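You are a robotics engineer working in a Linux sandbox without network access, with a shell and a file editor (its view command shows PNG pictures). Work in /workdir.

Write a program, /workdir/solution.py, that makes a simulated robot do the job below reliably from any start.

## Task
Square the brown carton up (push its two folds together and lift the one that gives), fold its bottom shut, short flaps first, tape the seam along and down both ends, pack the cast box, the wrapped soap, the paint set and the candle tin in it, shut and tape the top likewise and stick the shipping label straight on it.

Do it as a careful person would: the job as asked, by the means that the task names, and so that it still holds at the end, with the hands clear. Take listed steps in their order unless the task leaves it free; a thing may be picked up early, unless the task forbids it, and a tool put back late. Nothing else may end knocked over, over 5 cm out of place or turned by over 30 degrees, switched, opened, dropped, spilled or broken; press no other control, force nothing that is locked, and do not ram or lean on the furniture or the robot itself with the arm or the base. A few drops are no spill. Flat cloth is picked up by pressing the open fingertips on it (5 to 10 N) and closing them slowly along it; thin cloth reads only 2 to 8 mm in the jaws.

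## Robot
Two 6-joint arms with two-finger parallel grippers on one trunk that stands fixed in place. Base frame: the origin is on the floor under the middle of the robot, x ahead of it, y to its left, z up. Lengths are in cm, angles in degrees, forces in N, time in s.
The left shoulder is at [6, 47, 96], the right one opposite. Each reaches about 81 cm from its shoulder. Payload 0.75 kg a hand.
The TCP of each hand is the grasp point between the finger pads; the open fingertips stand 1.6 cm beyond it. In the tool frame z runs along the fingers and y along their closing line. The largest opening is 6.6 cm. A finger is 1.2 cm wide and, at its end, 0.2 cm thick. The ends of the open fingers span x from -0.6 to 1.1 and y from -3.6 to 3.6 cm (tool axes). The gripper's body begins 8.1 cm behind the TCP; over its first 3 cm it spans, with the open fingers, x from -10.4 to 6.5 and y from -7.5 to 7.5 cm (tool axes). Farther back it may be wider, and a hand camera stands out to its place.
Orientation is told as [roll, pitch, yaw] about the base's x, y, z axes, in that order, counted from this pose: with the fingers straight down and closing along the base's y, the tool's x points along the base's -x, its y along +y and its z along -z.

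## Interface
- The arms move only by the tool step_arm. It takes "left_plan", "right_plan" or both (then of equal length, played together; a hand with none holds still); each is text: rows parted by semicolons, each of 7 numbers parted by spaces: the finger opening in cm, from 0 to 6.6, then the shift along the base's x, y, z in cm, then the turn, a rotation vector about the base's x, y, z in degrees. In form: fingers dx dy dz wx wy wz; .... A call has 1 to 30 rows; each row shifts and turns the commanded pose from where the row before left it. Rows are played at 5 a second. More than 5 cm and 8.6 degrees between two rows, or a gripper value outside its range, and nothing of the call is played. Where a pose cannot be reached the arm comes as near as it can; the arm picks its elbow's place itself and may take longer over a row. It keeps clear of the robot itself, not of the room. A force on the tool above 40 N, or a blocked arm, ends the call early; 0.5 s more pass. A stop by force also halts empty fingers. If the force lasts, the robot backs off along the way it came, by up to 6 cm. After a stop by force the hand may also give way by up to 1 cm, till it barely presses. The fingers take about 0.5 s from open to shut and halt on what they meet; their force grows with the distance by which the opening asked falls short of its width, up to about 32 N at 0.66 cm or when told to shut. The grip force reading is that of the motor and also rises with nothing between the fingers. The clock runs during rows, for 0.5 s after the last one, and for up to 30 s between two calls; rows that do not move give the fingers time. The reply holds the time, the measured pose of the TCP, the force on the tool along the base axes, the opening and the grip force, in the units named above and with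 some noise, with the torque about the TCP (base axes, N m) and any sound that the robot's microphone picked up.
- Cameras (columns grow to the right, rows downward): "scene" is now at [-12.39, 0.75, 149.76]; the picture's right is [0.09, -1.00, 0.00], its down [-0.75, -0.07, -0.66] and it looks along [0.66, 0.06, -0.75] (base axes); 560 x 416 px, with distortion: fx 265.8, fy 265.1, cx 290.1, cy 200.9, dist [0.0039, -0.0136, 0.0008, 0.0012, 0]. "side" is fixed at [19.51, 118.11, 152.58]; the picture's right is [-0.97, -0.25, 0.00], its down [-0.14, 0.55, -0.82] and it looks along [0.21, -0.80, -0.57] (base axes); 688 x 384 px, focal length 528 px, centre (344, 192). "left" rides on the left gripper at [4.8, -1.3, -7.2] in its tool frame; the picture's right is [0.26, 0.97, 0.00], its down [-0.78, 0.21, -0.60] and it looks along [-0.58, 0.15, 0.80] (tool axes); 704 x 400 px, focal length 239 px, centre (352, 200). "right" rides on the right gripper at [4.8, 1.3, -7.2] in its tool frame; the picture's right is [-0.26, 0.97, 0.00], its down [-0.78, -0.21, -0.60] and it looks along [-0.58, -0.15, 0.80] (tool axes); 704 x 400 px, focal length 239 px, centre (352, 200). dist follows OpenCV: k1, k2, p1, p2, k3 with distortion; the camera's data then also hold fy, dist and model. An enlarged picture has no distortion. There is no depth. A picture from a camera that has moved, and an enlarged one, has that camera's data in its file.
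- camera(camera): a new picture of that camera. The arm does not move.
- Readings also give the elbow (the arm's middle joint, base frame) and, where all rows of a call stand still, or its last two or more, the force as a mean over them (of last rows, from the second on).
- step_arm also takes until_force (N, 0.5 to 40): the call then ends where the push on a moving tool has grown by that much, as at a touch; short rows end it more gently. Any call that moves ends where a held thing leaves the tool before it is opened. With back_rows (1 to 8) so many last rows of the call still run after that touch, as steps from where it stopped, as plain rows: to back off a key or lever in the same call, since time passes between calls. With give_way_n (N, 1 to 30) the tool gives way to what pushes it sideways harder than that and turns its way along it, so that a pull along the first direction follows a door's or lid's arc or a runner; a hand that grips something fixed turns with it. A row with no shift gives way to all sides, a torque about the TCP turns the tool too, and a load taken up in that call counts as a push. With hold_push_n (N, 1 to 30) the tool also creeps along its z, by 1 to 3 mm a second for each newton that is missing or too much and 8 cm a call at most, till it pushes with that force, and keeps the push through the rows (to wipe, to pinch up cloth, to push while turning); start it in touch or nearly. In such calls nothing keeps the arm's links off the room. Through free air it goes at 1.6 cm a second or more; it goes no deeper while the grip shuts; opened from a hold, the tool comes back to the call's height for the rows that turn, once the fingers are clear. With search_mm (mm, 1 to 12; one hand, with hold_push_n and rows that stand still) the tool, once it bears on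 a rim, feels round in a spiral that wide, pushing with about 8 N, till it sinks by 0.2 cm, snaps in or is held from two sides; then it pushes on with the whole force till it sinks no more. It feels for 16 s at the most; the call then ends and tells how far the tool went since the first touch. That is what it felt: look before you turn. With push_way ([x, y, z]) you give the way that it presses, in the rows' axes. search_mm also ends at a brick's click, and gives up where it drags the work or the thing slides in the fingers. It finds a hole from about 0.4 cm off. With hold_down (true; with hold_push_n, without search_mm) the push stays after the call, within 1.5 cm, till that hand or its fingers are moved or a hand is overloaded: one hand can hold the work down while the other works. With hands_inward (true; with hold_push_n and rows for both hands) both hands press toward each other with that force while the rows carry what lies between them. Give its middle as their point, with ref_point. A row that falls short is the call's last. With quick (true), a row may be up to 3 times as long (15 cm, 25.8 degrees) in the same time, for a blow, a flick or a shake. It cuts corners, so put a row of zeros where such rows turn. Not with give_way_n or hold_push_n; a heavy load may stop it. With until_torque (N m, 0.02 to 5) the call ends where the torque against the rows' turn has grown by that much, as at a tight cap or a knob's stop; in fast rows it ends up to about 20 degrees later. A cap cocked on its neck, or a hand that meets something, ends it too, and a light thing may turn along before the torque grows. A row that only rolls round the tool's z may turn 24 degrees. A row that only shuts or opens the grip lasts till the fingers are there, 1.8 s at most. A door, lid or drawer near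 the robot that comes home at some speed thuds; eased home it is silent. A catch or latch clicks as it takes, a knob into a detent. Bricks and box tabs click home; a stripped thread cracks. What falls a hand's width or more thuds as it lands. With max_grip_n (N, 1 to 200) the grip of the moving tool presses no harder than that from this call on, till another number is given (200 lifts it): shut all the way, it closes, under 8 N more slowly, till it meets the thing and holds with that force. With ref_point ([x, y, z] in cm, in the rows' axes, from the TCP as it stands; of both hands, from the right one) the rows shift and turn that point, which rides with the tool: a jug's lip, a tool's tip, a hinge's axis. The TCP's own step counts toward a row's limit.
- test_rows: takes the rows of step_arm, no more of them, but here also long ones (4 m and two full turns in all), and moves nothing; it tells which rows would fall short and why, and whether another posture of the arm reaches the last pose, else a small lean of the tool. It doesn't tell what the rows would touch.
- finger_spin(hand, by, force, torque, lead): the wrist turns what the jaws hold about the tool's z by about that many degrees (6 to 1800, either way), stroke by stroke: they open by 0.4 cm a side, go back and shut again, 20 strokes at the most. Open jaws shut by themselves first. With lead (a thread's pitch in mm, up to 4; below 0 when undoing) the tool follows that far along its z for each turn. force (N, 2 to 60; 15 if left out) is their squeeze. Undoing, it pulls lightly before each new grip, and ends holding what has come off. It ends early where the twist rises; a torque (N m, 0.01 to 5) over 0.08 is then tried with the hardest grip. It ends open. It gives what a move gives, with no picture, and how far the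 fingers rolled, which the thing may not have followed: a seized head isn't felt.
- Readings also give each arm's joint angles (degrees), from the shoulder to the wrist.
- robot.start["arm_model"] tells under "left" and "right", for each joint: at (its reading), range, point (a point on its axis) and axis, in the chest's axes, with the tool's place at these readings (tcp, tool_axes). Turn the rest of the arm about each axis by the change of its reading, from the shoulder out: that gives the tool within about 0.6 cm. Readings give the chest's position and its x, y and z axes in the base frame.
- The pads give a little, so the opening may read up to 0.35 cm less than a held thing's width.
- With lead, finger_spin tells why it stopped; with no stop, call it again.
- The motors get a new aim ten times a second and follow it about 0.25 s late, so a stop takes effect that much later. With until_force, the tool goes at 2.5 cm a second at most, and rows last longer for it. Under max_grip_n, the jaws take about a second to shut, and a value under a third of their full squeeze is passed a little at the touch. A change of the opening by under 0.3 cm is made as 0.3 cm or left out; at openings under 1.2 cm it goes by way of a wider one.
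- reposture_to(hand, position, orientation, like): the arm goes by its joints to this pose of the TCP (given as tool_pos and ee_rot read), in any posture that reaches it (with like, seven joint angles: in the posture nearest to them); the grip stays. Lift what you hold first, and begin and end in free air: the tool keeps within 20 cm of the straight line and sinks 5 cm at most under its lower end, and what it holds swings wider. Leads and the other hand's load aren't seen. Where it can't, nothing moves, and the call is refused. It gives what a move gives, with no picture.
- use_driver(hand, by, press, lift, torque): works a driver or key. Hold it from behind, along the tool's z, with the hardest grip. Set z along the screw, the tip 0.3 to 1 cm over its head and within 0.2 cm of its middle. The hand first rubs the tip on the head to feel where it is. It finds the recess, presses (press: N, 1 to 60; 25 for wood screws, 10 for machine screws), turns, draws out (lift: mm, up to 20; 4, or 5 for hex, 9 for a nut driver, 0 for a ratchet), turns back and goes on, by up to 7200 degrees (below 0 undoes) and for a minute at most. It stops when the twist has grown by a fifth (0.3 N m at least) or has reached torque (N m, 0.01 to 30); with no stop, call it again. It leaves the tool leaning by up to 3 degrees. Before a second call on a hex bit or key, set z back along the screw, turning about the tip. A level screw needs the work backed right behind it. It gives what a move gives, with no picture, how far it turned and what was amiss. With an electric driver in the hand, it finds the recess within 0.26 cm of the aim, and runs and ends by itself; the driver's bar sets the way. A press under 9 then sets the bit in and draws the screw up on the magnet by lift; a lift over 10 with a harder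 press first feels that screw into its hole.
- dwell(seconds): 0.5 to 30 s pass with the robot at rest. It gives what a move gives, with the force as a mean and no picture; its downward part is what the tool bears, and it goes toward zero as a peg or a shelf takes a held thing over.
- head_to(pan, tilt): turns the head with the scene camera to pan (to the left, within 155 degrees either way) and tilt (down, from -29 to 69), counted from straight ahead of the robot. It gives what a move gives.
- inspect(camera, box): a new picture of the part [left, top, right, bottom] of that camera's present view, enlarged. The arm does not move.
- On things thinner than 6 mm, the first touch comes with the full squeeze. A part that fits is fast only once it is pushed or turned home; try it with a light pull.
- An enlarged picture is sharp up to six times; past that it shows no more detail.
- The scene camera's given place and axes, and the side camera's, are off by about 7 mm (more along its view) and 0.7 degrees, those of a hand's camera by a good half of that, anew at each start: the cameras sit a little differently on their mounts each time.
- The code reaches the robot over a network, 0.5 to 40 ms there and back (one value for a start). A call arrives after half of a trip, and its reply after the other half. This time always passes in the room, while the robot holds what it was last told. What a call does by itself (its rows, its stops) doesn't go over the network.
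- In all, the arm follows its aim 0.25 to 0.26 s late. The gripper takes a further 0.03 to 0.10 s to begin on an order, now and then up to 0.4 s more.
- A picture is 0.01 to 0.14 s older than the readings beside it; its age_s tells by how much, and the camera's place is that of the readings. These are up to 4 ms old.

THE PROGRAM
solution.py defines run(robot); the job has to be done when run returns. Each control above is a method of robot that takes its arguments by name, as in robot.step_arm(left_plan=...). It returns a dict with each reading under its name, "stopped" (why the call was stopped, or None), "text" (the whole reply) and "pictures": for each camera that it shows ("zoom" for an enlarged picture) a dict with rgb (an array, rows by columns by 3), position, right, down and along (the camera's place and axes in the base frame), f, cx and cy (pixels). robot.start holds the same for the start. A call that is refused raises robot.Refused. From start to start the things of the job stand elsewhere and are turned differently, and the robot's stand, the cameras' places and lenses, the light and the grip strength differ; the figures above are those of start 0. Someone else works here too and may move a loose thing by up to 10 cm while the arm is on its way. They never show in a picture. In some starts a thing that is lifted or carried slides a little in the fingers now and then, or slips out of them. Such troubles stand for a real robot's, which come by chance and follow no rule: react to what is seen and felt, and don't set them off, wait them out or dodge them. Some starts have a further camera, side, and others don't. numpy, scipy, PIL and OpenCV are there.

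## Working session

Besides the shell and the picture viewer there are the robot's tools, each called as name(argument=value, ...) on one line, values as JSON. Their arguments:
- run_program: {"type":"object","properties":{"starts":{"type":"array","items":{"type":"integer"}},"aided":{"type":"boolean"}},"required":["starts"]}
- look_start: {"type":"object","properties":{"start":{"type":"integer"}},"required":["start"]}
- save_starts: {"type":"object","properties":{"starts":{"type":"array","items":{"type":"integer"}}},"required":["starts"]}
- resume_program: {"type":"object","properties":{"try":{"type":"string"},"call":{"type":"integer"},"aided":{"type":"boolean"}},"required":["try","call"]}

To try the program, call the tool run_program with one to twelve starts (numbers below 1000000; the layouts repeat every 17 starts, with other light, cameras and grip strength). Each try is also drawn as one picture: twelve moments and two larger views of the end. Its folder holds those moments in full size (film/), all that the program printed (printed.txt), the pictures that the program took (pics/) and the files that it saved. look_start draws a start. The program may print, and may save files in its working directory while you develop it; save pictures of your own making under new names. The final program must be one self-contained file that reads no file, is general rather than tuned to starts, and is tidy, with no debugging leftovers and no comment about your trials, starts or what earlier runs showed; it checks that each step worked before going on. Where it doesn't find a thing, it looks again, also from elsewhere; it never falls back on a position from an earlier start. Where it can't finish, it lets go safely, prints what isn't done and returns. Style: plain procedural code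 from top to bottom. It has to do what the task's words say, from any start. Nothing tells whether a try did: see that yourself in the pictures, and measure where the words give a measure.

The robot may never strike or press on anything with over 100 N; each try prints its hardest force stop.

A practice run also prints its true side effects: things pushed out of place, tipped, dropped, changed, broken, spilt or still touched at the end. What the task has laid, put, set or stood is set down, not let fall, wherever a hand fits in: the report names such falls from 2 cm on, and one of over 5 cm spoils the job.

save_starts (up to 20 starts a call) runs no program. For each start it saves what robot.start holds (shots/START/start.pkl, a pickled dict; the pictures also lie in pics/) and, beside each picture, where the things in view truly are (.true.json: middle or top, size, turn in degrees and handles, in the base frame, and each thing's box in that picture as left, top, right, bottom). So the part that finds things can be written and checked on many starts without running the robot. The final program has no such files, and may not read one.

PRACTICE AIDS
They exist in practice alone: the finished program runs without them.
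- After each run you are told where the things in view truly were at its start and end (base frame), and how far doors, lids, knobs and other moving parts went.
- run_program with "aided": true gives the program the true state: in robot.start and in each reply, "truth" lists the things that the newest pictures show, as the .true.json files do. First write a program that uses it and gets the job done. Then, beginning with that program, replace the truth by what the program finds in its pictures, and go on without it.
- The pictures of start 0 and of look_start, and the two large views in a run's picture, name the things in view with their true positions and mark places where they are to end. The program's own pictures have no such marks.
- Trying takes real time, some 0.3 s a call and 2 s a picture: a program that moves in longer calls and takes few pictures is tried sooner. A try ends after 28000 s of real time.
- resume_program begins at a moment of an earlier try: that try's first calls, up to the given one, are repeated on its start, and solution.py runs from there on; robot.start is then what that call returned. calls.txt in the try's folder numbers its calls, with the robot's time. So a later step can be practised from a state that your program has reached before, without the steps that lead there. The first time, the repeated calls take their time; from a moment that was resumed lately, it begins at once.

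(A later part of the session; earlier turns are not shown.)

```bash
cd /workdir; ls; cat dev/lib.py
```

```text
dev
mont.py
pics
runs
shots
show
solution.py
start0
v
import numpy as np, pickle, cv2, os, json, time
from kin import *
np.set_printoptions(precision=2,suppress=True,linewidth=170)
H=('left','right')
class G: pass
g=G()
def log(*a):
    with open('log.txt','a') as f: print(*a,file=f)
def init(robot,state=None):
    g.robot=robot; g.r=robot.start; g.n=0; g.hist=[]; g.truth={}
    g.cmd={h:pose(h) for h in H}; g.w={h:6.6 if g.r[h+'_width']>6.4 else 0. for h in H}
    if state:
        run,n=state; S=pickle.load(open(f'/workdir/runs/{run}/hist.pkl','rb'))
        e=[e for e in S if e['n']<=n][-1]; g.cmd=e['cmd']; g.w=e['w']; g.n=n; g.hist=[e for e in S if e['n']<=n]
    note(g.r)
def note(r):
    for t in r.get('truth',[]): g.truth[t['name']]=dict(t,t=r.get('clock',g.r['clock']))
def call(name,**kw):
    r=getattr(g.robot,name)(**kw)
    if name!='test_rows': g.n+=1
    note(r)
    if 'left_tool_pos' in r: g.r=r
    g.hist.append(dict(n=g.n,name=name,kw=kw,r={k:v for k,v in r.items() if k!='pictures'},cmd=dict(g.cmd),w=dict(g.w)))
    return r
def save():
    pickle.dump(g.hist,open('hist.pkl','wb'))
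def pose(h): return np.array(g.r[h+'_tool_pos'],float),rpy(g.r[h+'_ee_rot'])
def force(h): return np.array(g.r[h+'_force'],float)
def interp(a,b,t): return a[0]+(b[0]-a[0])*t, rv(vr(b[1]@a[1].T)*t)@a[1]
def nsteps(a,b,cm,deg): return max(1,int(np.ceil(max(np.linalg.norm(b[0]-a[0])/cm,np.linalg.norm(vr(b[1]@a[1].T))/deg)-1e-6)))
def play(paths,widths=None,**kw):
    """paths: hand -> list of absolute (p,R), one per row"""
    n=max(len(v) for v in paths.values())
    for h in paths: paths[h]=list(paths[h])+[paths[h][-1]]*(n-len(paths[h]))
    for h,w in (widths or {}).items(): g.w[h]=w
    k=int(np.ceil(n/30)); m=int(np.ceil(n/k))
    for i in range(0,n,m):
        plans={}
        for h,path in paths.items():
            rows=[];p,R=g.cmd[h]
            for p2,R2 in path[i:i+m]:
                d=np.round(p2-p,3); w=np.round(vr(R2@R.T),3); p=p+d; R=rv(w)@R
                rows.append(' '.join('%.3f'%v for v in (g.w[h],*d,*w)))
            plans[h+'_plan']='; '.join(rows); g.cmd[h]=(p,R)
        r=call('step_arm',**plans,**kw)
        extra=[l for l in r['text'].split('\n') if not l.startswith(('left_','right_','clock','chest','head','left joints','right joints','stops so far','stopped in'))]
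        if r['stopped'] or extra: log('   !',g.n,(r['stopped'] or '')[:95],extra or '')
        if r['stopped']:
            for h in paths: g.cmd[h]=aim(h)
            g.hist[-1]['cmd']=dict(g.cmd)
            return r
    return r
KP=None
def aim(h):
    if KP is None: return pose(h)
    q=q6(g.r,h); tau=jac(h,q).T@np.r_[g.r[h+'_force'],g.r[h+'_torque']]
    p,R=pose(h); d=jac(h,q)@(-tau/KP)
    return p+d[:3]*100, rv(np.degrees(d[3:]))@R
def go(left=None,right=None,cm=3.,deg=7.,widths=None,**kw):
    """straight lines through waypoints (p,R); R None keeps it"""
    W={h:([v] if isinstance(v,tuple) else list(v)) for h,v in (('left',left),('right',right)) if v is not None}
    n=max(len(v) for v in W.values()); paths={h:[] for h in W}; cur={h:g.cmd[h] for h in W}
    for i in range(n):
        nxt={}
        for h in W:
            p,R=W[h][min(i,len(W[h])-1)]
            nxt[h]=(cur[h][0] if p is None else np.array(p,float),cur[h][1] if R is None else R)
        k=max(nsteps(cur[h],nxt[h],cm,deg) for h in W)
        for h in W: paths[h]+=[interp(cur[h],nxt[h],(j+1)/k) for j in range(k)]
        cur=nxt
    return play(paths,widths,**kw)
def by(h,d,**kw): return go(**{h:(g.cmd[h][0]+np.array(d,float),None)},**kw)
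def grip(h,w,rows=1,**kw): return play({h:[g.cmd[h]]*rows},{h:w},**kw)
def repose(h,p,R,flip=False):
    q=ik(h,p,R,flip)
    r=call('reposture_to',hand=h,position=[float(v) for v in p],orientation=[float(v) for v in to_rpy(R)],like=[float(v) for v in np.insert(q,2,0)])
    g.cmd[h]=(np.array(p,float),R); g.hist[-1]['cmd']=dict(g.cmd)
    if r['stopped']: log('   !',r['stopped'])
    return r
def st(tag,hs=H,full=False):
    for h in hs:
        p,R=pose(h)
        log(f"{g.n:3d} {tag:8s} {h[0]} tip",(p+R@TIP).round(1),'err',(p-g.cmd[h][0]).round(1),'F',force(h).round(0),'w',g.r[h+'_width'],*(['rerr',vr(R@g.cmd[h][1].T).round(1),'T',np.array(g.r[h+'_torque']),'q',q6(g.r,h).round(0)] if full else []))
def proj(c,P):
    d=np.atleast_2d(P)-c['position']; z=d@c['along']; x=d@c['right']/z; y=d@c['down']/z
    if 'dist' in c:
        k1,k2,p1,p2,k3=c['dist']; r2=x*x+y*y; k=1+k1*r2+k2*r2**2+k3*r2**3
        x,y=x*k+2*p1*x*y+p2*(r2+2*x*x),y*k+p1*(r2+2*y*y)+2*p2*x*y
    return np.column_stack([c['cx']+c['f']*x,c['cy']+c.get('fy',c['f'])*y])
def keep(c,name):
    os.makedirs('my',exist_ok=True); b=f'my/{g.n:03d}_{name}'
    cv2.imwrite(b+'.png',c['rgb'][:,:,::-1]); pickle.dump(dict({k:v for k,v in c.items() if k!='rgb'},r={k:v for k,v in g.r.items() if k!='pictures'},truth=dict(g.truth)),open(b+'.pkl','wb'))
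def cam(name,tag=''):
    c=call('camera',camera=name)['pictures'][name]; g.__dict__['c_'+name]=c; keep(c,name+tag); return c
def zoom(name,P,rad,tag=''):
    c=g.__dict__.get('c_'+name) if name in('scene','side') else None
    if c is None: c=g.robot.start['pictures'].get(name) if name in('scene','side') else None
    if c is None: c=cam(name)
    g.__dict__['c_'+name]=c
    u,v=proj(c,np.array(P,float))[0]; Hh,Ww=c['rgb'].shape[:2]
    b=min(c['f']*rad/((np.array(P)-c['position'])@c['along']),Hh/2-1); a=b*Ww/Hh
    u=np.clip(u,a,Ww-a); v=np.clip(v,b,Hh-b)
    z=call('inspect',camera=name,box=[int(u-a),int(v-b),int(u+a),int(v+b)])['pictures']['zoom']; keep(z,name+'Z'+tag); return z
def carton(tag=''):
    T=g.truth; now=g.r['clock']; s=[]
    for n,t in T.items():
        if n.startswith('brown carton ') and 'now' in t and t['t']>=now-0.6:
            s.append(''.join(w[0] if w!='back' else 'k' for w in n.split()[2:])+'=%.0f'%t['now'])
    b=T.get('brown carton')
    log(f'{g.n:3d} {tag:8s}',' '.join(sorted(s,key=lambda x:(x[1],x[0]))),'| body',(b['centre'],b['yaw'],b['tilt']) if b and b['t']>=now-0.6 else None)
TIP=np.array([0.25,0,1.6])
def at(P,R,off=TIP): return (np.array(P,float)-R@off,R)
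def tip(h,off=TIP): p,R=pose(h); return p+R@off
def ctip(h,off=TIP): p,R=g.cmd[h]; return p+R@off
def lean(az,el,roll=0):
    """fingers point to azimuth az, el degrees below level; hand camera underneath at roll 0"""
    return rz(az)@ry(el-90)@R0@rz(roll)
def look(tag,P=None,rad=22):
    if P is not None: zoom('scene',P,rad,tag); zoom('side',P,rad,tag)
    else: cam('scene',tag); cam('side',tag)
    carton(tag)
def touch(h,d,n=4,cm=0.3,**kw):
    r=by(h,d,cm=cm,until_force=n,**kw); return bool(r['stopped'])
def settle(hs,n=1):
    for _ in range(n):
        tg={h:g.cmd[h] for h in hs}
        play({h:[(2*tg[h][0]-pose(h)[0],tg[h][1])] for h in hs})
def frame0():
    t=g.truth['brown carton inside']; a=t['yaw']+90; Rc=rz(a); c=np.array(t['top'],float)+Rc@[4.2,0,0]; c[2]=74
    return c,a,Rc
def loadpic(b):
    if b.endswith('.png'): b=b[:-4]
    c=pickle.load(open(b+'.pkl','rb')) if os.path.exists(b+'.pkl') else {k:(np.array(v) if isinstance(v,list) else v) for k,v in json.load(open(b+'.json')).items()}
    c['rgb']=cv2.imread(b+'.png')[:,:,::-1].copy(); return c
def ray(c,uv):
    uv=np.atleast_2d(uv).astype(float); xy=(uv-[c['cx'],c['cy']])/[c['f'],c.get('fy',c['f'])]
    if 'dist' in c: xy=cv2.undistortPoints(xy[:,None],np.eye(3),np.array(c['dist'],float))[:,0]
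    return xy[:,:1]*c['right']+xy[:,1:]*c['down']+c['along']
def onz(c,uv,z):
    d=ray(c,uv); return c['position']+d*((z-c['position'][2])/d[:,2])[:,None]
def thing(n):
    t=g.truth.get(n); log(f'{g.n:3d}',n,t and (t['centre'],t['yaw'],t['tilt'],t.get('handles'),t['foot_top_z'],'age %.1f'%(g.r['clock']-t['t'])))
def fine(h,P,n=2):
    """bring the measured TCP to P"""
    for _ in range(n):
        e=np.array(P)-pose(h)[0]
        if np.abs(e).max()>0.15: by(h,e)
from scipy.optimize import least_squares
GH=np.array([-9.36,-1.66,0]); ROL=np.array([14.15,-5.05,0.1])
def gunpose(R_guess):
    t=g.truth['red tape gun']; c=np.array(t['centre'],float); hd=np.array(t['handles'][0],float)-c
    def f(w):
        R=rv(w)@R_guess; A=np.abs(R[2])@[15.35,6.25,2.9]
        return np.r_[(R@GH-hd)/0.06,(np.degrees(np.arccos(np.clip(R[2,2],-1,1)))-t['tilt'])/0.4,(A-(t['foot_top_z'][1]-t['foot_top_z'][0])/2)/0.15,w/30]
    return c,rv(least_squares(f,np.zeros(3)).x)@R_guess
def gun(tag,h='right',pic=True):
    if pic: cam('scene',tag)
    p,R=pose(h); c,Rg=gunpose(R@g.Rrel); g.Rrel=R.T@Rg; g.prel=R.T@(c-p)
    log(f'{g.n:3d} {tag:7s} roller',(c+Rg@ROL).round(1),'gx',Rg[:,0].round(2),'rel',vr(g.Rrel@R0).round(0),(g.Rrel.T@-g.prel).round(1),'err',(p-g.cmd[h][0]).round(1),'F',force(h).round(0),'T',np.array(g.r[h+'_torque']),'w',g.r[h+'_width'])
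    return c,Rg
def gunR(az,lean):
    """gun travelling toward azimuth az, handle leaning forward by lean"""
    return rz(az)@ry(lean)@np.column_stack([[0,0,-1],[-1,0,0],[0,1,0]])
def gunat(P,Rg):
    R=Rg@g.Rrel.T; return (np.array(P,float)-Rg@ROL-R@g.prel,R)

# ---- motion layer v2: backlash compensation, re-anchoring in free air
PLAY=np.array([0.2,0.82,0.5,0,0,0])
def init(robot,state=None):
    g.robot=robot; g.r=robot.start; g.n=0; g.hist=[]; g.truth={}
    g.cmd={h:pose(h) for h in H}; g.aim=dict(g.cmd); g.lag={h:np.zeros(6) for h in H}; g.w={h:6.6 if g.r[h+'_width']>6.4 else 0. for h in H}; g.keep={}
    if state:
        run,n=state; S=pickle.load(open(f'/workdir/runs/{run}/hist.pkl','rb'))
        g.hist=[e for e in S if e['n']<=n]; e=g.hist[-1]; g.cmd=dict(e['cmd']); g.w=dict(e['w']); g.n=n
        g.aim=dict(e.get('aim',e['cmd'])); g.lag=dict(e.get('lag',g.lag)); g.keep=dict(e.get('keep',{}))
        for e in g.hist: note(e['r'])
        for k,v in g.keep.items(): setattr(g,k,v)
    note(g.r)
def stamp(): g.hist[-1].update(cmd=dict(g.cmd),aim=dict(g.aim),lag=dict(g.lag),w=dict(g.w),keep={k:getattr(g,k) for k in ('Rrel','prel','K') if hasattr(g,k)})
_call=call
def call(name,**kw):
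    if g.hist: stamp()
    r=_call(name,**kw); stamp(); return r
def anchor(h):
    g.cmd[h]=pose(h); q=ik(h,*g.cmd[h]); g.aim[h]=g.cmd[h] if q is None else fk(h,q+g.lag[h])
def play(paths,widths=None,**kw):
    n=max(len(v) for v in paths.values())
    for h in paths: paths[h]=list(paths[h])+[paths[h][-1]]*(n-len(paths[h]))
    for h,w in (widths or {}).items(): g.w[h]=w
    k=int(np.ceil(n/30)); m=int(np.ceil(n/k))
    for i in range(0,n,m):
        plans={}; new={}
        for h,path in paths.items():
            rows=[];p,R=g.aim[h]; q0=ik(h,*g.cmd[h]); lag=g.lag[h]
            for P in path[i:i+m]:
                q=ik(h,*P)
                if q is None: log('   ?? no ik',h,P[0]); p2,R2=P
                else:
                    if q0 is not None: lag=np.clip(lag+np.clip(8*(q-q0),-PLAY,PLAY),-PLAY,PLAY)
                    p2,R2=fk(h,q+lag)
                q0=q
                d=np.round(p2-p,3); w=np.round(vr(R2@R.T),3); p=p+d; R=rv(w)@R
                rows.append(' '.join('%.3f'%v for v in (g.w[h],*d,*w)))
            plans[h+'_plan']='; '.join(rows); new[h]=(P,(p,R),lag)
        r=call('step_arm',**plans,**kw)
        for h in new: g.cmd[h],g.aim[h],g.lag[h]=new[h]
        extra=[l[:170] for l in r['text'].split('\n') if not l.startswith(('left_','right_','clock','chest','head','left joints','right joints','stops so far','stopped in'))]
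        if r['stopped'] or extra: log('   !',g.n,(r['stopped'] or '')[:80],extra or '')
        if r['stopped']:
            for h in paths: g.lag[h]=np.zeros(6); anchor(h)
            stamp(); return r
        stamp()
    return r
_go=go
def go(left=None,right=None,cm=3.,deg=6.,free=True,**kw):
    for h,v in (('left',left),('right',right)):
        if v is not None and (free is True or free==h): anchor(h)
    return _go(left,right,cm=cm,deg=deg,**kw)
def push(**kw): return go(free=False,**kw)
def by(h,d,**kw): return go(**{h:(g.cmd[h][0]+np.array(d,float),g.cmd[h][1])},free=False,**kw)
def cpose():
    """carton frame from truth: origin mid of tube, columns: long axis (to left wall), front->back, bottom->top"""
    T=g.truth; t=T['brown carton inside']; b=T['brown carton']
    return b['centre'],b['yaw'],b['tilt'],t['top']
def cframe():
    """upright or upside-down carton from truth: centre of the walls, azimuth of the left wall's outward normal"""
    T=g.truth; t=T['brown carton inside']; b=T['brown carton']; f=np.array(b['centre'],float); d=np.array(t['top'][:2])-f[:2]
    yaw=b['yaw']; n=np.array([np.cos(np.radians(yaw+90)),np.sin(np.radians(yaw+90))]); n*=np.sign(n@d)
    c=np.r_[f[:2]+7.65*n,f[2]]; log('   frame',c,yaw,b['tilt']); return c,yaw
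def repose(h,p,R,flip=False):
    q=ik(h,p,R,flip)
    r=call('reposture_to',hand=h,position=[float(v) for v in p],orientation=[float(v) for v in to_rpy(R)],like=[float(v) for v in np.insert(q,2,0)])
    g.lag[h]=np.zeros(6); anchor(h); stamp()
    if r['stopped']: log('   !',r['stopped'])
    return r
def swing(h,P,step=6,flip=False,**kw):
    anchor(h); q0=q6(g.r,h); q1=ik(h,*P,flip); n=int(np.ceil(np.abs(q1-q0).max()/step*1.5))
    W=[fk(h,q0+(q1-q0)*t) for t in np.linspace(0,1,n+1)[1:]]
    return go(**{h:W},cm=3.5,deg=6.5,**kw)
```

```bash
cd /workdir; cat dev/kin.py; cat dev/tp.py; cat show; cat dev/dry.py
```

```text
import numpy as np
from scipy.spatial.transform import Rotation as Rot
SH={'left':np.array([6.,47,96]),'right':np.array([6.,-47,96])}
SG={'left':-1.,'right':1.}
LIM=np.array([[-175,175],[-104,70],[2,178],[-175,175],[-105,126],[-175,175.]])
R0=np.diag([-1.,1,-1])
def rx(a): a=np.radians(a);c,s=np.cos(a),np.sin(a);return np.array([[1,0,0],[0,c,-s],[0,s,c]])
def ry(a): a=np.radians(a);c,s=np.cos(a),np.sin(a);return np.array([[c,0,s],[0,1,0],[-s,0,c]])
def rz(a): a=np.radians(a);c,s=np.cos(a),np.sin(a);return np.array([[c,-s,0],[s,c,0],[0,0,1]])
def rv(v): return Rot.from_rotvec(np.radians(v)).as_matrix()
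def vr(R): return np.degrees(Rot.from_matrix(R).as_rotvec())
def rpy(e): return rz(e[2])@ry(e[1])@rx(e[0])@R0
def to_rpy(R): return Rot.from_matrix(R@R0.T).as_euler('xyz',degrees=True)
UA=np.array([5.955,0,30.0]); FA=30.0; HA=19.98
def fk(h,q,full=False):
    s=SG[h]; R1=rz(s*q[0]); R2=R1@ry(q[1]); e=SH[h]+R2@UA; R3=R2@ry(q[2]); w=e+R3[:,2]*FA
    R4=R3@rz(s*q[3]); R5=R4@ry(q[4]); R6=R5@rz(s*q[5]); p=w+R6[:,2]*HA
    if not full: return p,R6
    ax=np.array([[0,0,s],R1[:,1],R1[:,1],s*R3[:,2],R4[:,1],s*R6[:,2]]); pt=np.array([SH[h],SH[h],e,w,w,w])
    return p,R6,ax,pt
def jac(h,q):
    p,R,ax,pt=fk(h,q,True)
    return np.vstack([np.cross(ax,(p-pt)/100).T,ax.T])
def ik(h,p,R,flip=False):
    s=SG[h]; w=np.asarray(p)-R[:,2]*HA-SH[h]; a=np.degrees(np.arctan2(w[1],w[0])); r=np.hypot(w[0],w[1]); d=np.hypot(r,w[2]); L=np.linalg.norm(UA)
    c=(d*d-L*L-FA*FA)/(2*L*FA)
    if abs(c)>1: return None
    b=np.arccos(c); up=np.degrees(np.arctan2(r,w[2])-np.arctan2(FA*np.sin(b),L+FA*np.cos(b))); off=np.degrees(np.arctan2(UA[0],UA[2]))
    q2=up-off; q3=np.degrees(b)+off
    M=(rz(a)@ry(q2+q3)).T@R
    q5=np.degrees(np.arccos(np.clip(M[2,2],-1,1))); q4=np.degrees(np.arctan2(M[1,2],M[0,2])); q6=np.degrees(np.arctan2(M[2,1],-M[2,0]))
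    if flip: q5=-q5; q4=(q4+360)%360-180; q6=(q6+360)%360-180
    return np.array([s*a,q2,q3,s*q4,q5,s*q6])
def margin(q): return -1 if q is None else float(np.min(np.minimum(q-LIM[:,0],LIM[:,1]-q)))
def tool(z,y):
    z=np.array(z,float);z/=np.linalg.norm(z);y=np.array(y,float);y-=z*(y@z);y/=np.linalg.norm(y)
    return np.column_stack([np.cross(y,z),y,z])
def q6(r,h): return np.delete(np.array(r[h+'_joint angles'],float),2)
def ikn(h,p,R,q0):
    """the wrist branch nearest to q0"""
    a=ik(h,p,R)
    if a is None: return None
    b=ik(h,p,R,True); return a if np.abs(a-q0)[3:].sum()<=np.abs(b-q0)[3:].sum() else b
from lib import *
def setup(c,A,piv=48,gx=-5.3):
    g.c=np.array(c,float); g.A=A; g.Rc=rz(A); g.Rrel=(rz(180)@R0).T@ry(piv); g.prel=-g.Rrel@np.array([gx,-1.72,-1.4])
def W(u,v,z): return g.c+g.Rc@[u,-v,z]
def G(u,z,l,t=0,d=0,v=0):
    P=gunat(W(u,v,z),rz(g.A+d)@rx(t)@gunR(0,l)); q=ik('right',*P)
    if q is None or margin(q)<2 or q[2]<25: log('REACH',u,z,l,q)
    return P
def rep(tag,pic=True):
    Rc,c=g.Rc,g.c
    if pic: cam('scene')
    p,R=pose('right'); cc,Rg=gunpose(R@g.Rrel); kin=p+R@g.prel+R@g.Rrel@ROL
    log(g.n,tag,'true',(Rc.T@(cc+Rg@ROL-c)).round(1),'kin',(Rc.T@(kin-c)).round(1),'lean %.0f'%np.degrees(np.arcsin(-Rg[:,0]@Rc[:,0])),'axis',np.degrees(np.arcsin((Rc.T@Rg[:,2])[[0,2]])).round(0),'dR',vr((R@g.Rrel).T@Rg).round(0),'T',(Rc.T@g.r['right_torque']).round(2),'w',g.r['right_width'])
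#!/bin/bash
# show [cols] [width]: log + montage of the newest run
cd /workdir; R=$(ls -d runs/* | sort -V | tail -1); echo $R; cat $R/log.txt 2>/dev/null; grep -A30 Traceback $R/printed.txt
python3 -c "from PIL import Image; Image.new('RGB',(8,8)).save('v/a.png')"
F=$(ls $R/my/*${3}*.png 2>/dev/null); [ -n "$F" ] && python3 mont.py v/a.png ${1:-4} ${2:-480} $F; tail -1 $R/calls.txt; date +%H:%M
"""dry run of a dev experiment: ideal robot, stale pictures"""
import sys,re,os,pickle,copy,runpy; sys.path.insert(0,'/workdir/dev')
from kin import *
src=open('/workdir/solution.py').read(); m=re.search(r"init\(robot,\('(\w+)',(\d+)\)",src)
S0=pickle.load(open('/workdir/shots/11/start.pkl','rb'))
r=dict(S0)
if m:
    for e in pickle.load(open(f'/workdir/runs/{m[1]}/hist.pkl','rb')):
        if e['n']<=int(m[2]): r.update(e['r'])
class F:
    Refused=ValueError
    def __init__(s): s.start=dict(r); s.r=dict(r,stopped=None,text='clock')
    def step_arm(s,**k):
        s.r=dict(s.r)
        for h in ('left','right'):
            if h+'_plan' in k:
                p=np.array(s.r[h+'_tool_pos'],float); R=rpy(s.r[h+'_ee_rot']); q0=q6(s.r,h)
                for row in k[h+'_plan'].split(';'):
                    v=np.array(row.split(),float); assert np.linalg.norm(v[1:4])<=5 and np.linalg.norm(v[4:])<=8.6,('row',h,v)
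                    p=p+v[1:4]; R=rv(v[4:])@R; q=ikn(h,p,R,q0)
                    if q is None or margin(q)<0 or q[2]<24 or np.abs(q-q0).max()>60: print('BAD',s.n,h,p.round(1),None if q is None else q.round(0))
                    if q is not None: q0=q
                s.r[h+'_tool_pos']=p; s.r[h+'_ee_rot']=to_rpy(R); s.r[h+'_joint angles']=np.insert(q0,2,0); s.r[h+'_width']=v[0]
        return s.r
    n=0
    def __getattr__(s,n):
        def f(**k):
            P=dict(S0['pictures']); P['zoom']=P['scene']; return dict(s.r,pictures=P)
        return f
os.makedirs('/tmp/dry',exist_ok=True); os.chdir('/tmp/dry'); os.system('rm -rf *')
runpy.run_path('/workdir/solution.py')['run'](F()); os.system("grep -i -E 'reach|no ik' log.txt | head -5"); print('dry ok')
```

```bash
cd /workdir; for r in 012 013 020 021 023 025; do echo "=== $r"; cat runs/${r}_*/solution.py | grep -v '^import\|^from\|^$'; done
```

```text
=== 012
def run(robot):
    init(robot)
    try: main()
    finally: save()
def main():
    c,a,Rc=frame0(); W=lambda x,y,z: c+Rc@[x,y,z]
    RL=lean(a-90,39); RR=lean(a+90,47); X=0.6
    go(left=at(W(X,13,12),RL),right=at(W(X,-28,12),RR))
    go(left=at(W(X,13,2),RL),right=at(W(X,-28,2),RR)); st('a')
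    C=W(0,-3,6)
    for h in H:
        touch(h,[0,0,-4],14); st('dn',[h])
    cam('scene')
    zl=tip('left')[2]-74; zr=tip('right')[2]-74
    go(left=at(W(X,10.4,zl-0.4),RL),right=at(W(X,-25.1,zr-0.3),RR),cm=0.3); st('in'); carton()
    def arc(t,r): return at(W(X,-11.3-r*np.cos(np.radians(t)),zr-0.3+r*np.sin(np.radians(t))),RR)
    t0=0
    for T in (20,70,85,90,95,100,105,115):
        go(right=[arc(t,13.7) for t in range(t0+5,T+1,5)],cm=0.7); st('arc%d'%T,H if T>85 else ['right']); carton(); t0=T
        if T in (90,115): look('',C); cam('scene')
=== 013
def run(robot):
    init(robot,('012_start11',20))
    try: main()
    finally: save()
def main():
    RR=g.cmd['right'][1]; X=38.0; C=[36,8,80]
    def arc(t,r): return at([X,-5.7-r*np.cos(np.radians(t)),74.2+r*np.sin(np.radians(t))],RR)
    go(right=arc(115,13.3),cm=0.3); st('p'); carton()
    go(left=[(g.cmd['left'][0]+[0,3,1],None),(g.cmd['left'][0]+[0,10,7],None),(g.cmd['left'][0]+[0,15,20],None)],cm=1); st('loff',['right']); carton()
    for T in (125,135,145,155):
        go(right=[arc(t,13.5) for t in (T-5,T)],cm=0.7); st('arc%d'%T,['right']); carton()
    look('',C); cam('scene')
    for T in (145,135,125,115,105,95,85):
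        go(right=[arc(t,15.2) for t in (T+5,T)],cm=0.7); st('arc%d'%T,['right']); carton()
    by('right',[0,-6,2],cm=0.7); carton(); call('dwell',seconds=10); carton()
    look('',C); cam('scene')
=== 020
def run(robot):
    init(robot,('013_start11',42))
    try: main()
    finally: save()
def hands(P,a,el,d=11.1):
    R=lean(a,el); return dict(left=at(P+rz(a)@[0,d,0],R),right=at(P+rz(a)@[0,-d,0],R))
def main():
    C=np.array([37.6,9.2,81.85]); a=1; e0=36
    P=C+rz(a)@[-9.2,0,1.8]; back=-lean(a,e0)[:,2]
    go(left=([30,32,102],None),right=([30,-12,102],None),widths=dict(left=3.5,right=3.5))
    go(**hands(P+back*5+[0,0,10],a,e0)); go(**hands(P+back*5,a,e0))
    go(**hands(P,a,e0),cm=1); st('b')
    play({h:[g.cmd[h]]*2 for h in H},dict(left=0,right=0),max_grip_n=12)
    P1=np.array([35,0,97.5])
    W=[hands(P+(P1-P)*t+[0,0,7*np.sin(np.pi*t**0.8)],a,e0+88*t) for t in np.linspace(0.05,1,20)]
    push(**{h:[w[h] for w in W] for h in H},cm=1.5,deg=4); st('t',full=True); cam('scene'); carton()
    push(**hands(P1-[0,0,2.2],a,e0+88),cm=0.5); st('dn'); carton()
    play({h:[g.cmd[h]]*2 for h in H},dict(left=3,right=3),max_grip_n=200)
    go(**hands(P1+[0,0,4],a,100),cm=1); look('e',P1-[0,0,9])
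    c,yaw=cframe()
    Rc=rz(yaw+90); G=c+Rc@[-7.65,0,0]; G[2]=95.5
    go(left=([30,35,108],lean(0,70)),right=[(g.cmd['right'][0]+[0,0,3],None),at(G+[0,0,8],lean(yaw+90-90,90))]); st('pre',full=True)
    go(right=at(G,lean(yaw,90)),cm=1); grip('right',0,2); st('g',['right']); cam('scene'); carton()
    c1=np.array([39,-8,0.]); W=[]
    for t in np.linspace(0.05,1,20):
        A=yaw+90+t*(75-yaw-90); p=c+(c1-c)*t+rz(A)@[-7.65,0,0]; p[2]=95.6; W.append(at(p,lean(A-90,90)))
    push(right=W,cm=1,deg=4); st('yaw',['right'],1); carton()
    grip('right',3,2); by('right',[0,0,6]); look('y',[39,-8,88]); cframe()
=== 021
def run(robot):
    init(robot,('020_start11',65))
    try: main()
    finally: save()
def main():
    c=np.array([38.4,-8.3,0]); A=160; Rc=rz(A); W=lambda u,v,z:c+Rc@[u,v,z]
    RL=rv(Rc[:,1]*12)@lean(A+90,76); RR=rv(Rc[:,1]*-4)@lean(A-90,76)
    def hands(t,r,dz=0):
        u=11.1-r*np.sin(np.radians(t)); z=90.9+r*np.cos(np.radians(t))+dz
        return dict(left=at(W(u,1.5,z),RL),right=at(W(-u,-1.5,z),RR))
    go(**hands(-30,6,6),widths=dict(left=0,right=0)); go(**hands(-30,6),cm=1); st('pre',full=True); cam('scene'); carton()
    t0=-30
    for T in (0,30,60,90,110,130,140):
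        P=[hands(t,5.5 if t<60 else 5.5-(t-60)/80) for t in range(t0+10,T+1,10)]; t0=T
        push(**{h:[p[h] for p in P] for h in H},cm=0.7); st('t%d'%T); carton()
        if T in (60,130): look('f',W(0,0,92),16); cam('scene')
    go(**hands(90,4.5,11),cm=1); st('up'); look('e',W(0,0,92),16); cframe()
=== 023
def run(robot):
    init(robot,('021_start11',85))
    try: main()
    finally: save()
def main():
    c=np.array([38.2,-8.1,0]); A=160; Rc=rz(A); W=lambda u,v,z:c+Rc@[u,v,z]
    RL=lean(A+90,76); RR=lean(A-90,76)
    def hands(u,z): return dict(left=at(W(u,1.5,z),RL),right=at(W(-u,-1.5,z),RR))
    go(**hands(9.5,97),widths=dict(left=6.6,right=6.6)); cam('scene'); carton()
    go(**hands(9.0,90),cm=1); st('a'); carton()
    go(**hands(9.0,87.5),cm=1); st('b'); carton()
    for w,u in ((4.5,9.5),(3,10.2),(2,10.6),(1,10.7)):
        push(**hands(u,87.5),widths=dict(left=w,right=w),max_grip_n=20); call('dwell',seconds=0.5); st('w'); carton()
    look('f',W(0,0,92),16)
    def release():
        push(**hands(9,87.5),widths=dict(left=6.6,right=6.6),cm=0.5); go(**hands(9,96),cm=1.5); cam('scene'); carton('rel')
    release(); call('dwell',seconds=10); carton('10s')
    go(**hands(9.0,87.5),cm=1); push(**hands(10.7,87.5),widths=dict(left=1,right=1),cm=0.5); carton(); call('dwell',seconds=10); carton(); release()
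    look('e',W(0,0,92),16); cframe()
=== 025
def run(robot):
    init(robot,('023_start11',112))
    try: main()
    finally: save()
def main():
    c=np.array([38.2,-8.3,0]); A=158; Rc=rz(A); W=lambda u,v,z:c+Rc@[u,-v,z]   # v to the left
    RL=lean(A+90,45); RR=lean(A-90,45); Z=91.2
    def arc(t,r=6.0):
        s,k=np.sin(np.radians(t)),np.cos(np.radians(t)); o=0.2+0.85*abs(np.sin(np.radians(t-45)))
        return 7.65-r*s+o*k, Z+r*k+o*s
    def hands(t):
        v,z=arc(t); return dict(left=at(W(0,v,z),RL),right=at(W(0,-v,z),RR))
    go(left=at(W(9,1.5,101),g.cmd['left'][1]),right=at(W(-9,-1.5,101),g.cmd['right'][1]))
    go(left=[at(W(5,6,104),lean(A+90,60)),at(W(0,13,104),RL)],right=[at(W(-5,-6,104),lean(A-90,60)),at(W(0,-13,104),RR)],widths=dict(left=6.6,right=6.6))
    go(**hands(-25),cm=1.5,max_grip_n=200); st('pre'); cam('scene'); carton()
    t0=-25
    for T in (15,45,75,95,105):
        P=[hands(t) for t in range(t0+10,T+1,10)]; t0=T
        push(**{h:[p[h] for p in P] for h in H},cm=0.7); st('t%d'%T); carton()
    look('f',W(0,0,92),16)
    by('right',[0,0,-0.3]); st('pr'); carton()
    push(left=[hands(t)['left'] for t in range(90,-1,-10)],cm=1); st('off'); cam('scene'); carton(); cframe()
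    RH=lean(A+180,55); w=3.2
    go(left=[at(W(2,12,102),RL),at(W(7.5,7,102),RH)],widths=dict(left=w))
    def hold(t):
        v,z=arc(t); return at(W(7.5,v-w/2,z),RH)
    go(left=hold(10),cm=1); st('h',['left'],1); cam('scene'); carton()
    t0=10
    for T in (50,80,100,110):
        push(left=[hold(t) for t in range(t0+10,T+1,10)],cm=0.7); t0=T; st('t%d'%T); carton()
    look('h',W(0,0,92),16)
    go(right=at(W(0,-8,Z+7),RR),cm=1); st('off'); look('e',W(0,0,92),16); cframe()
```

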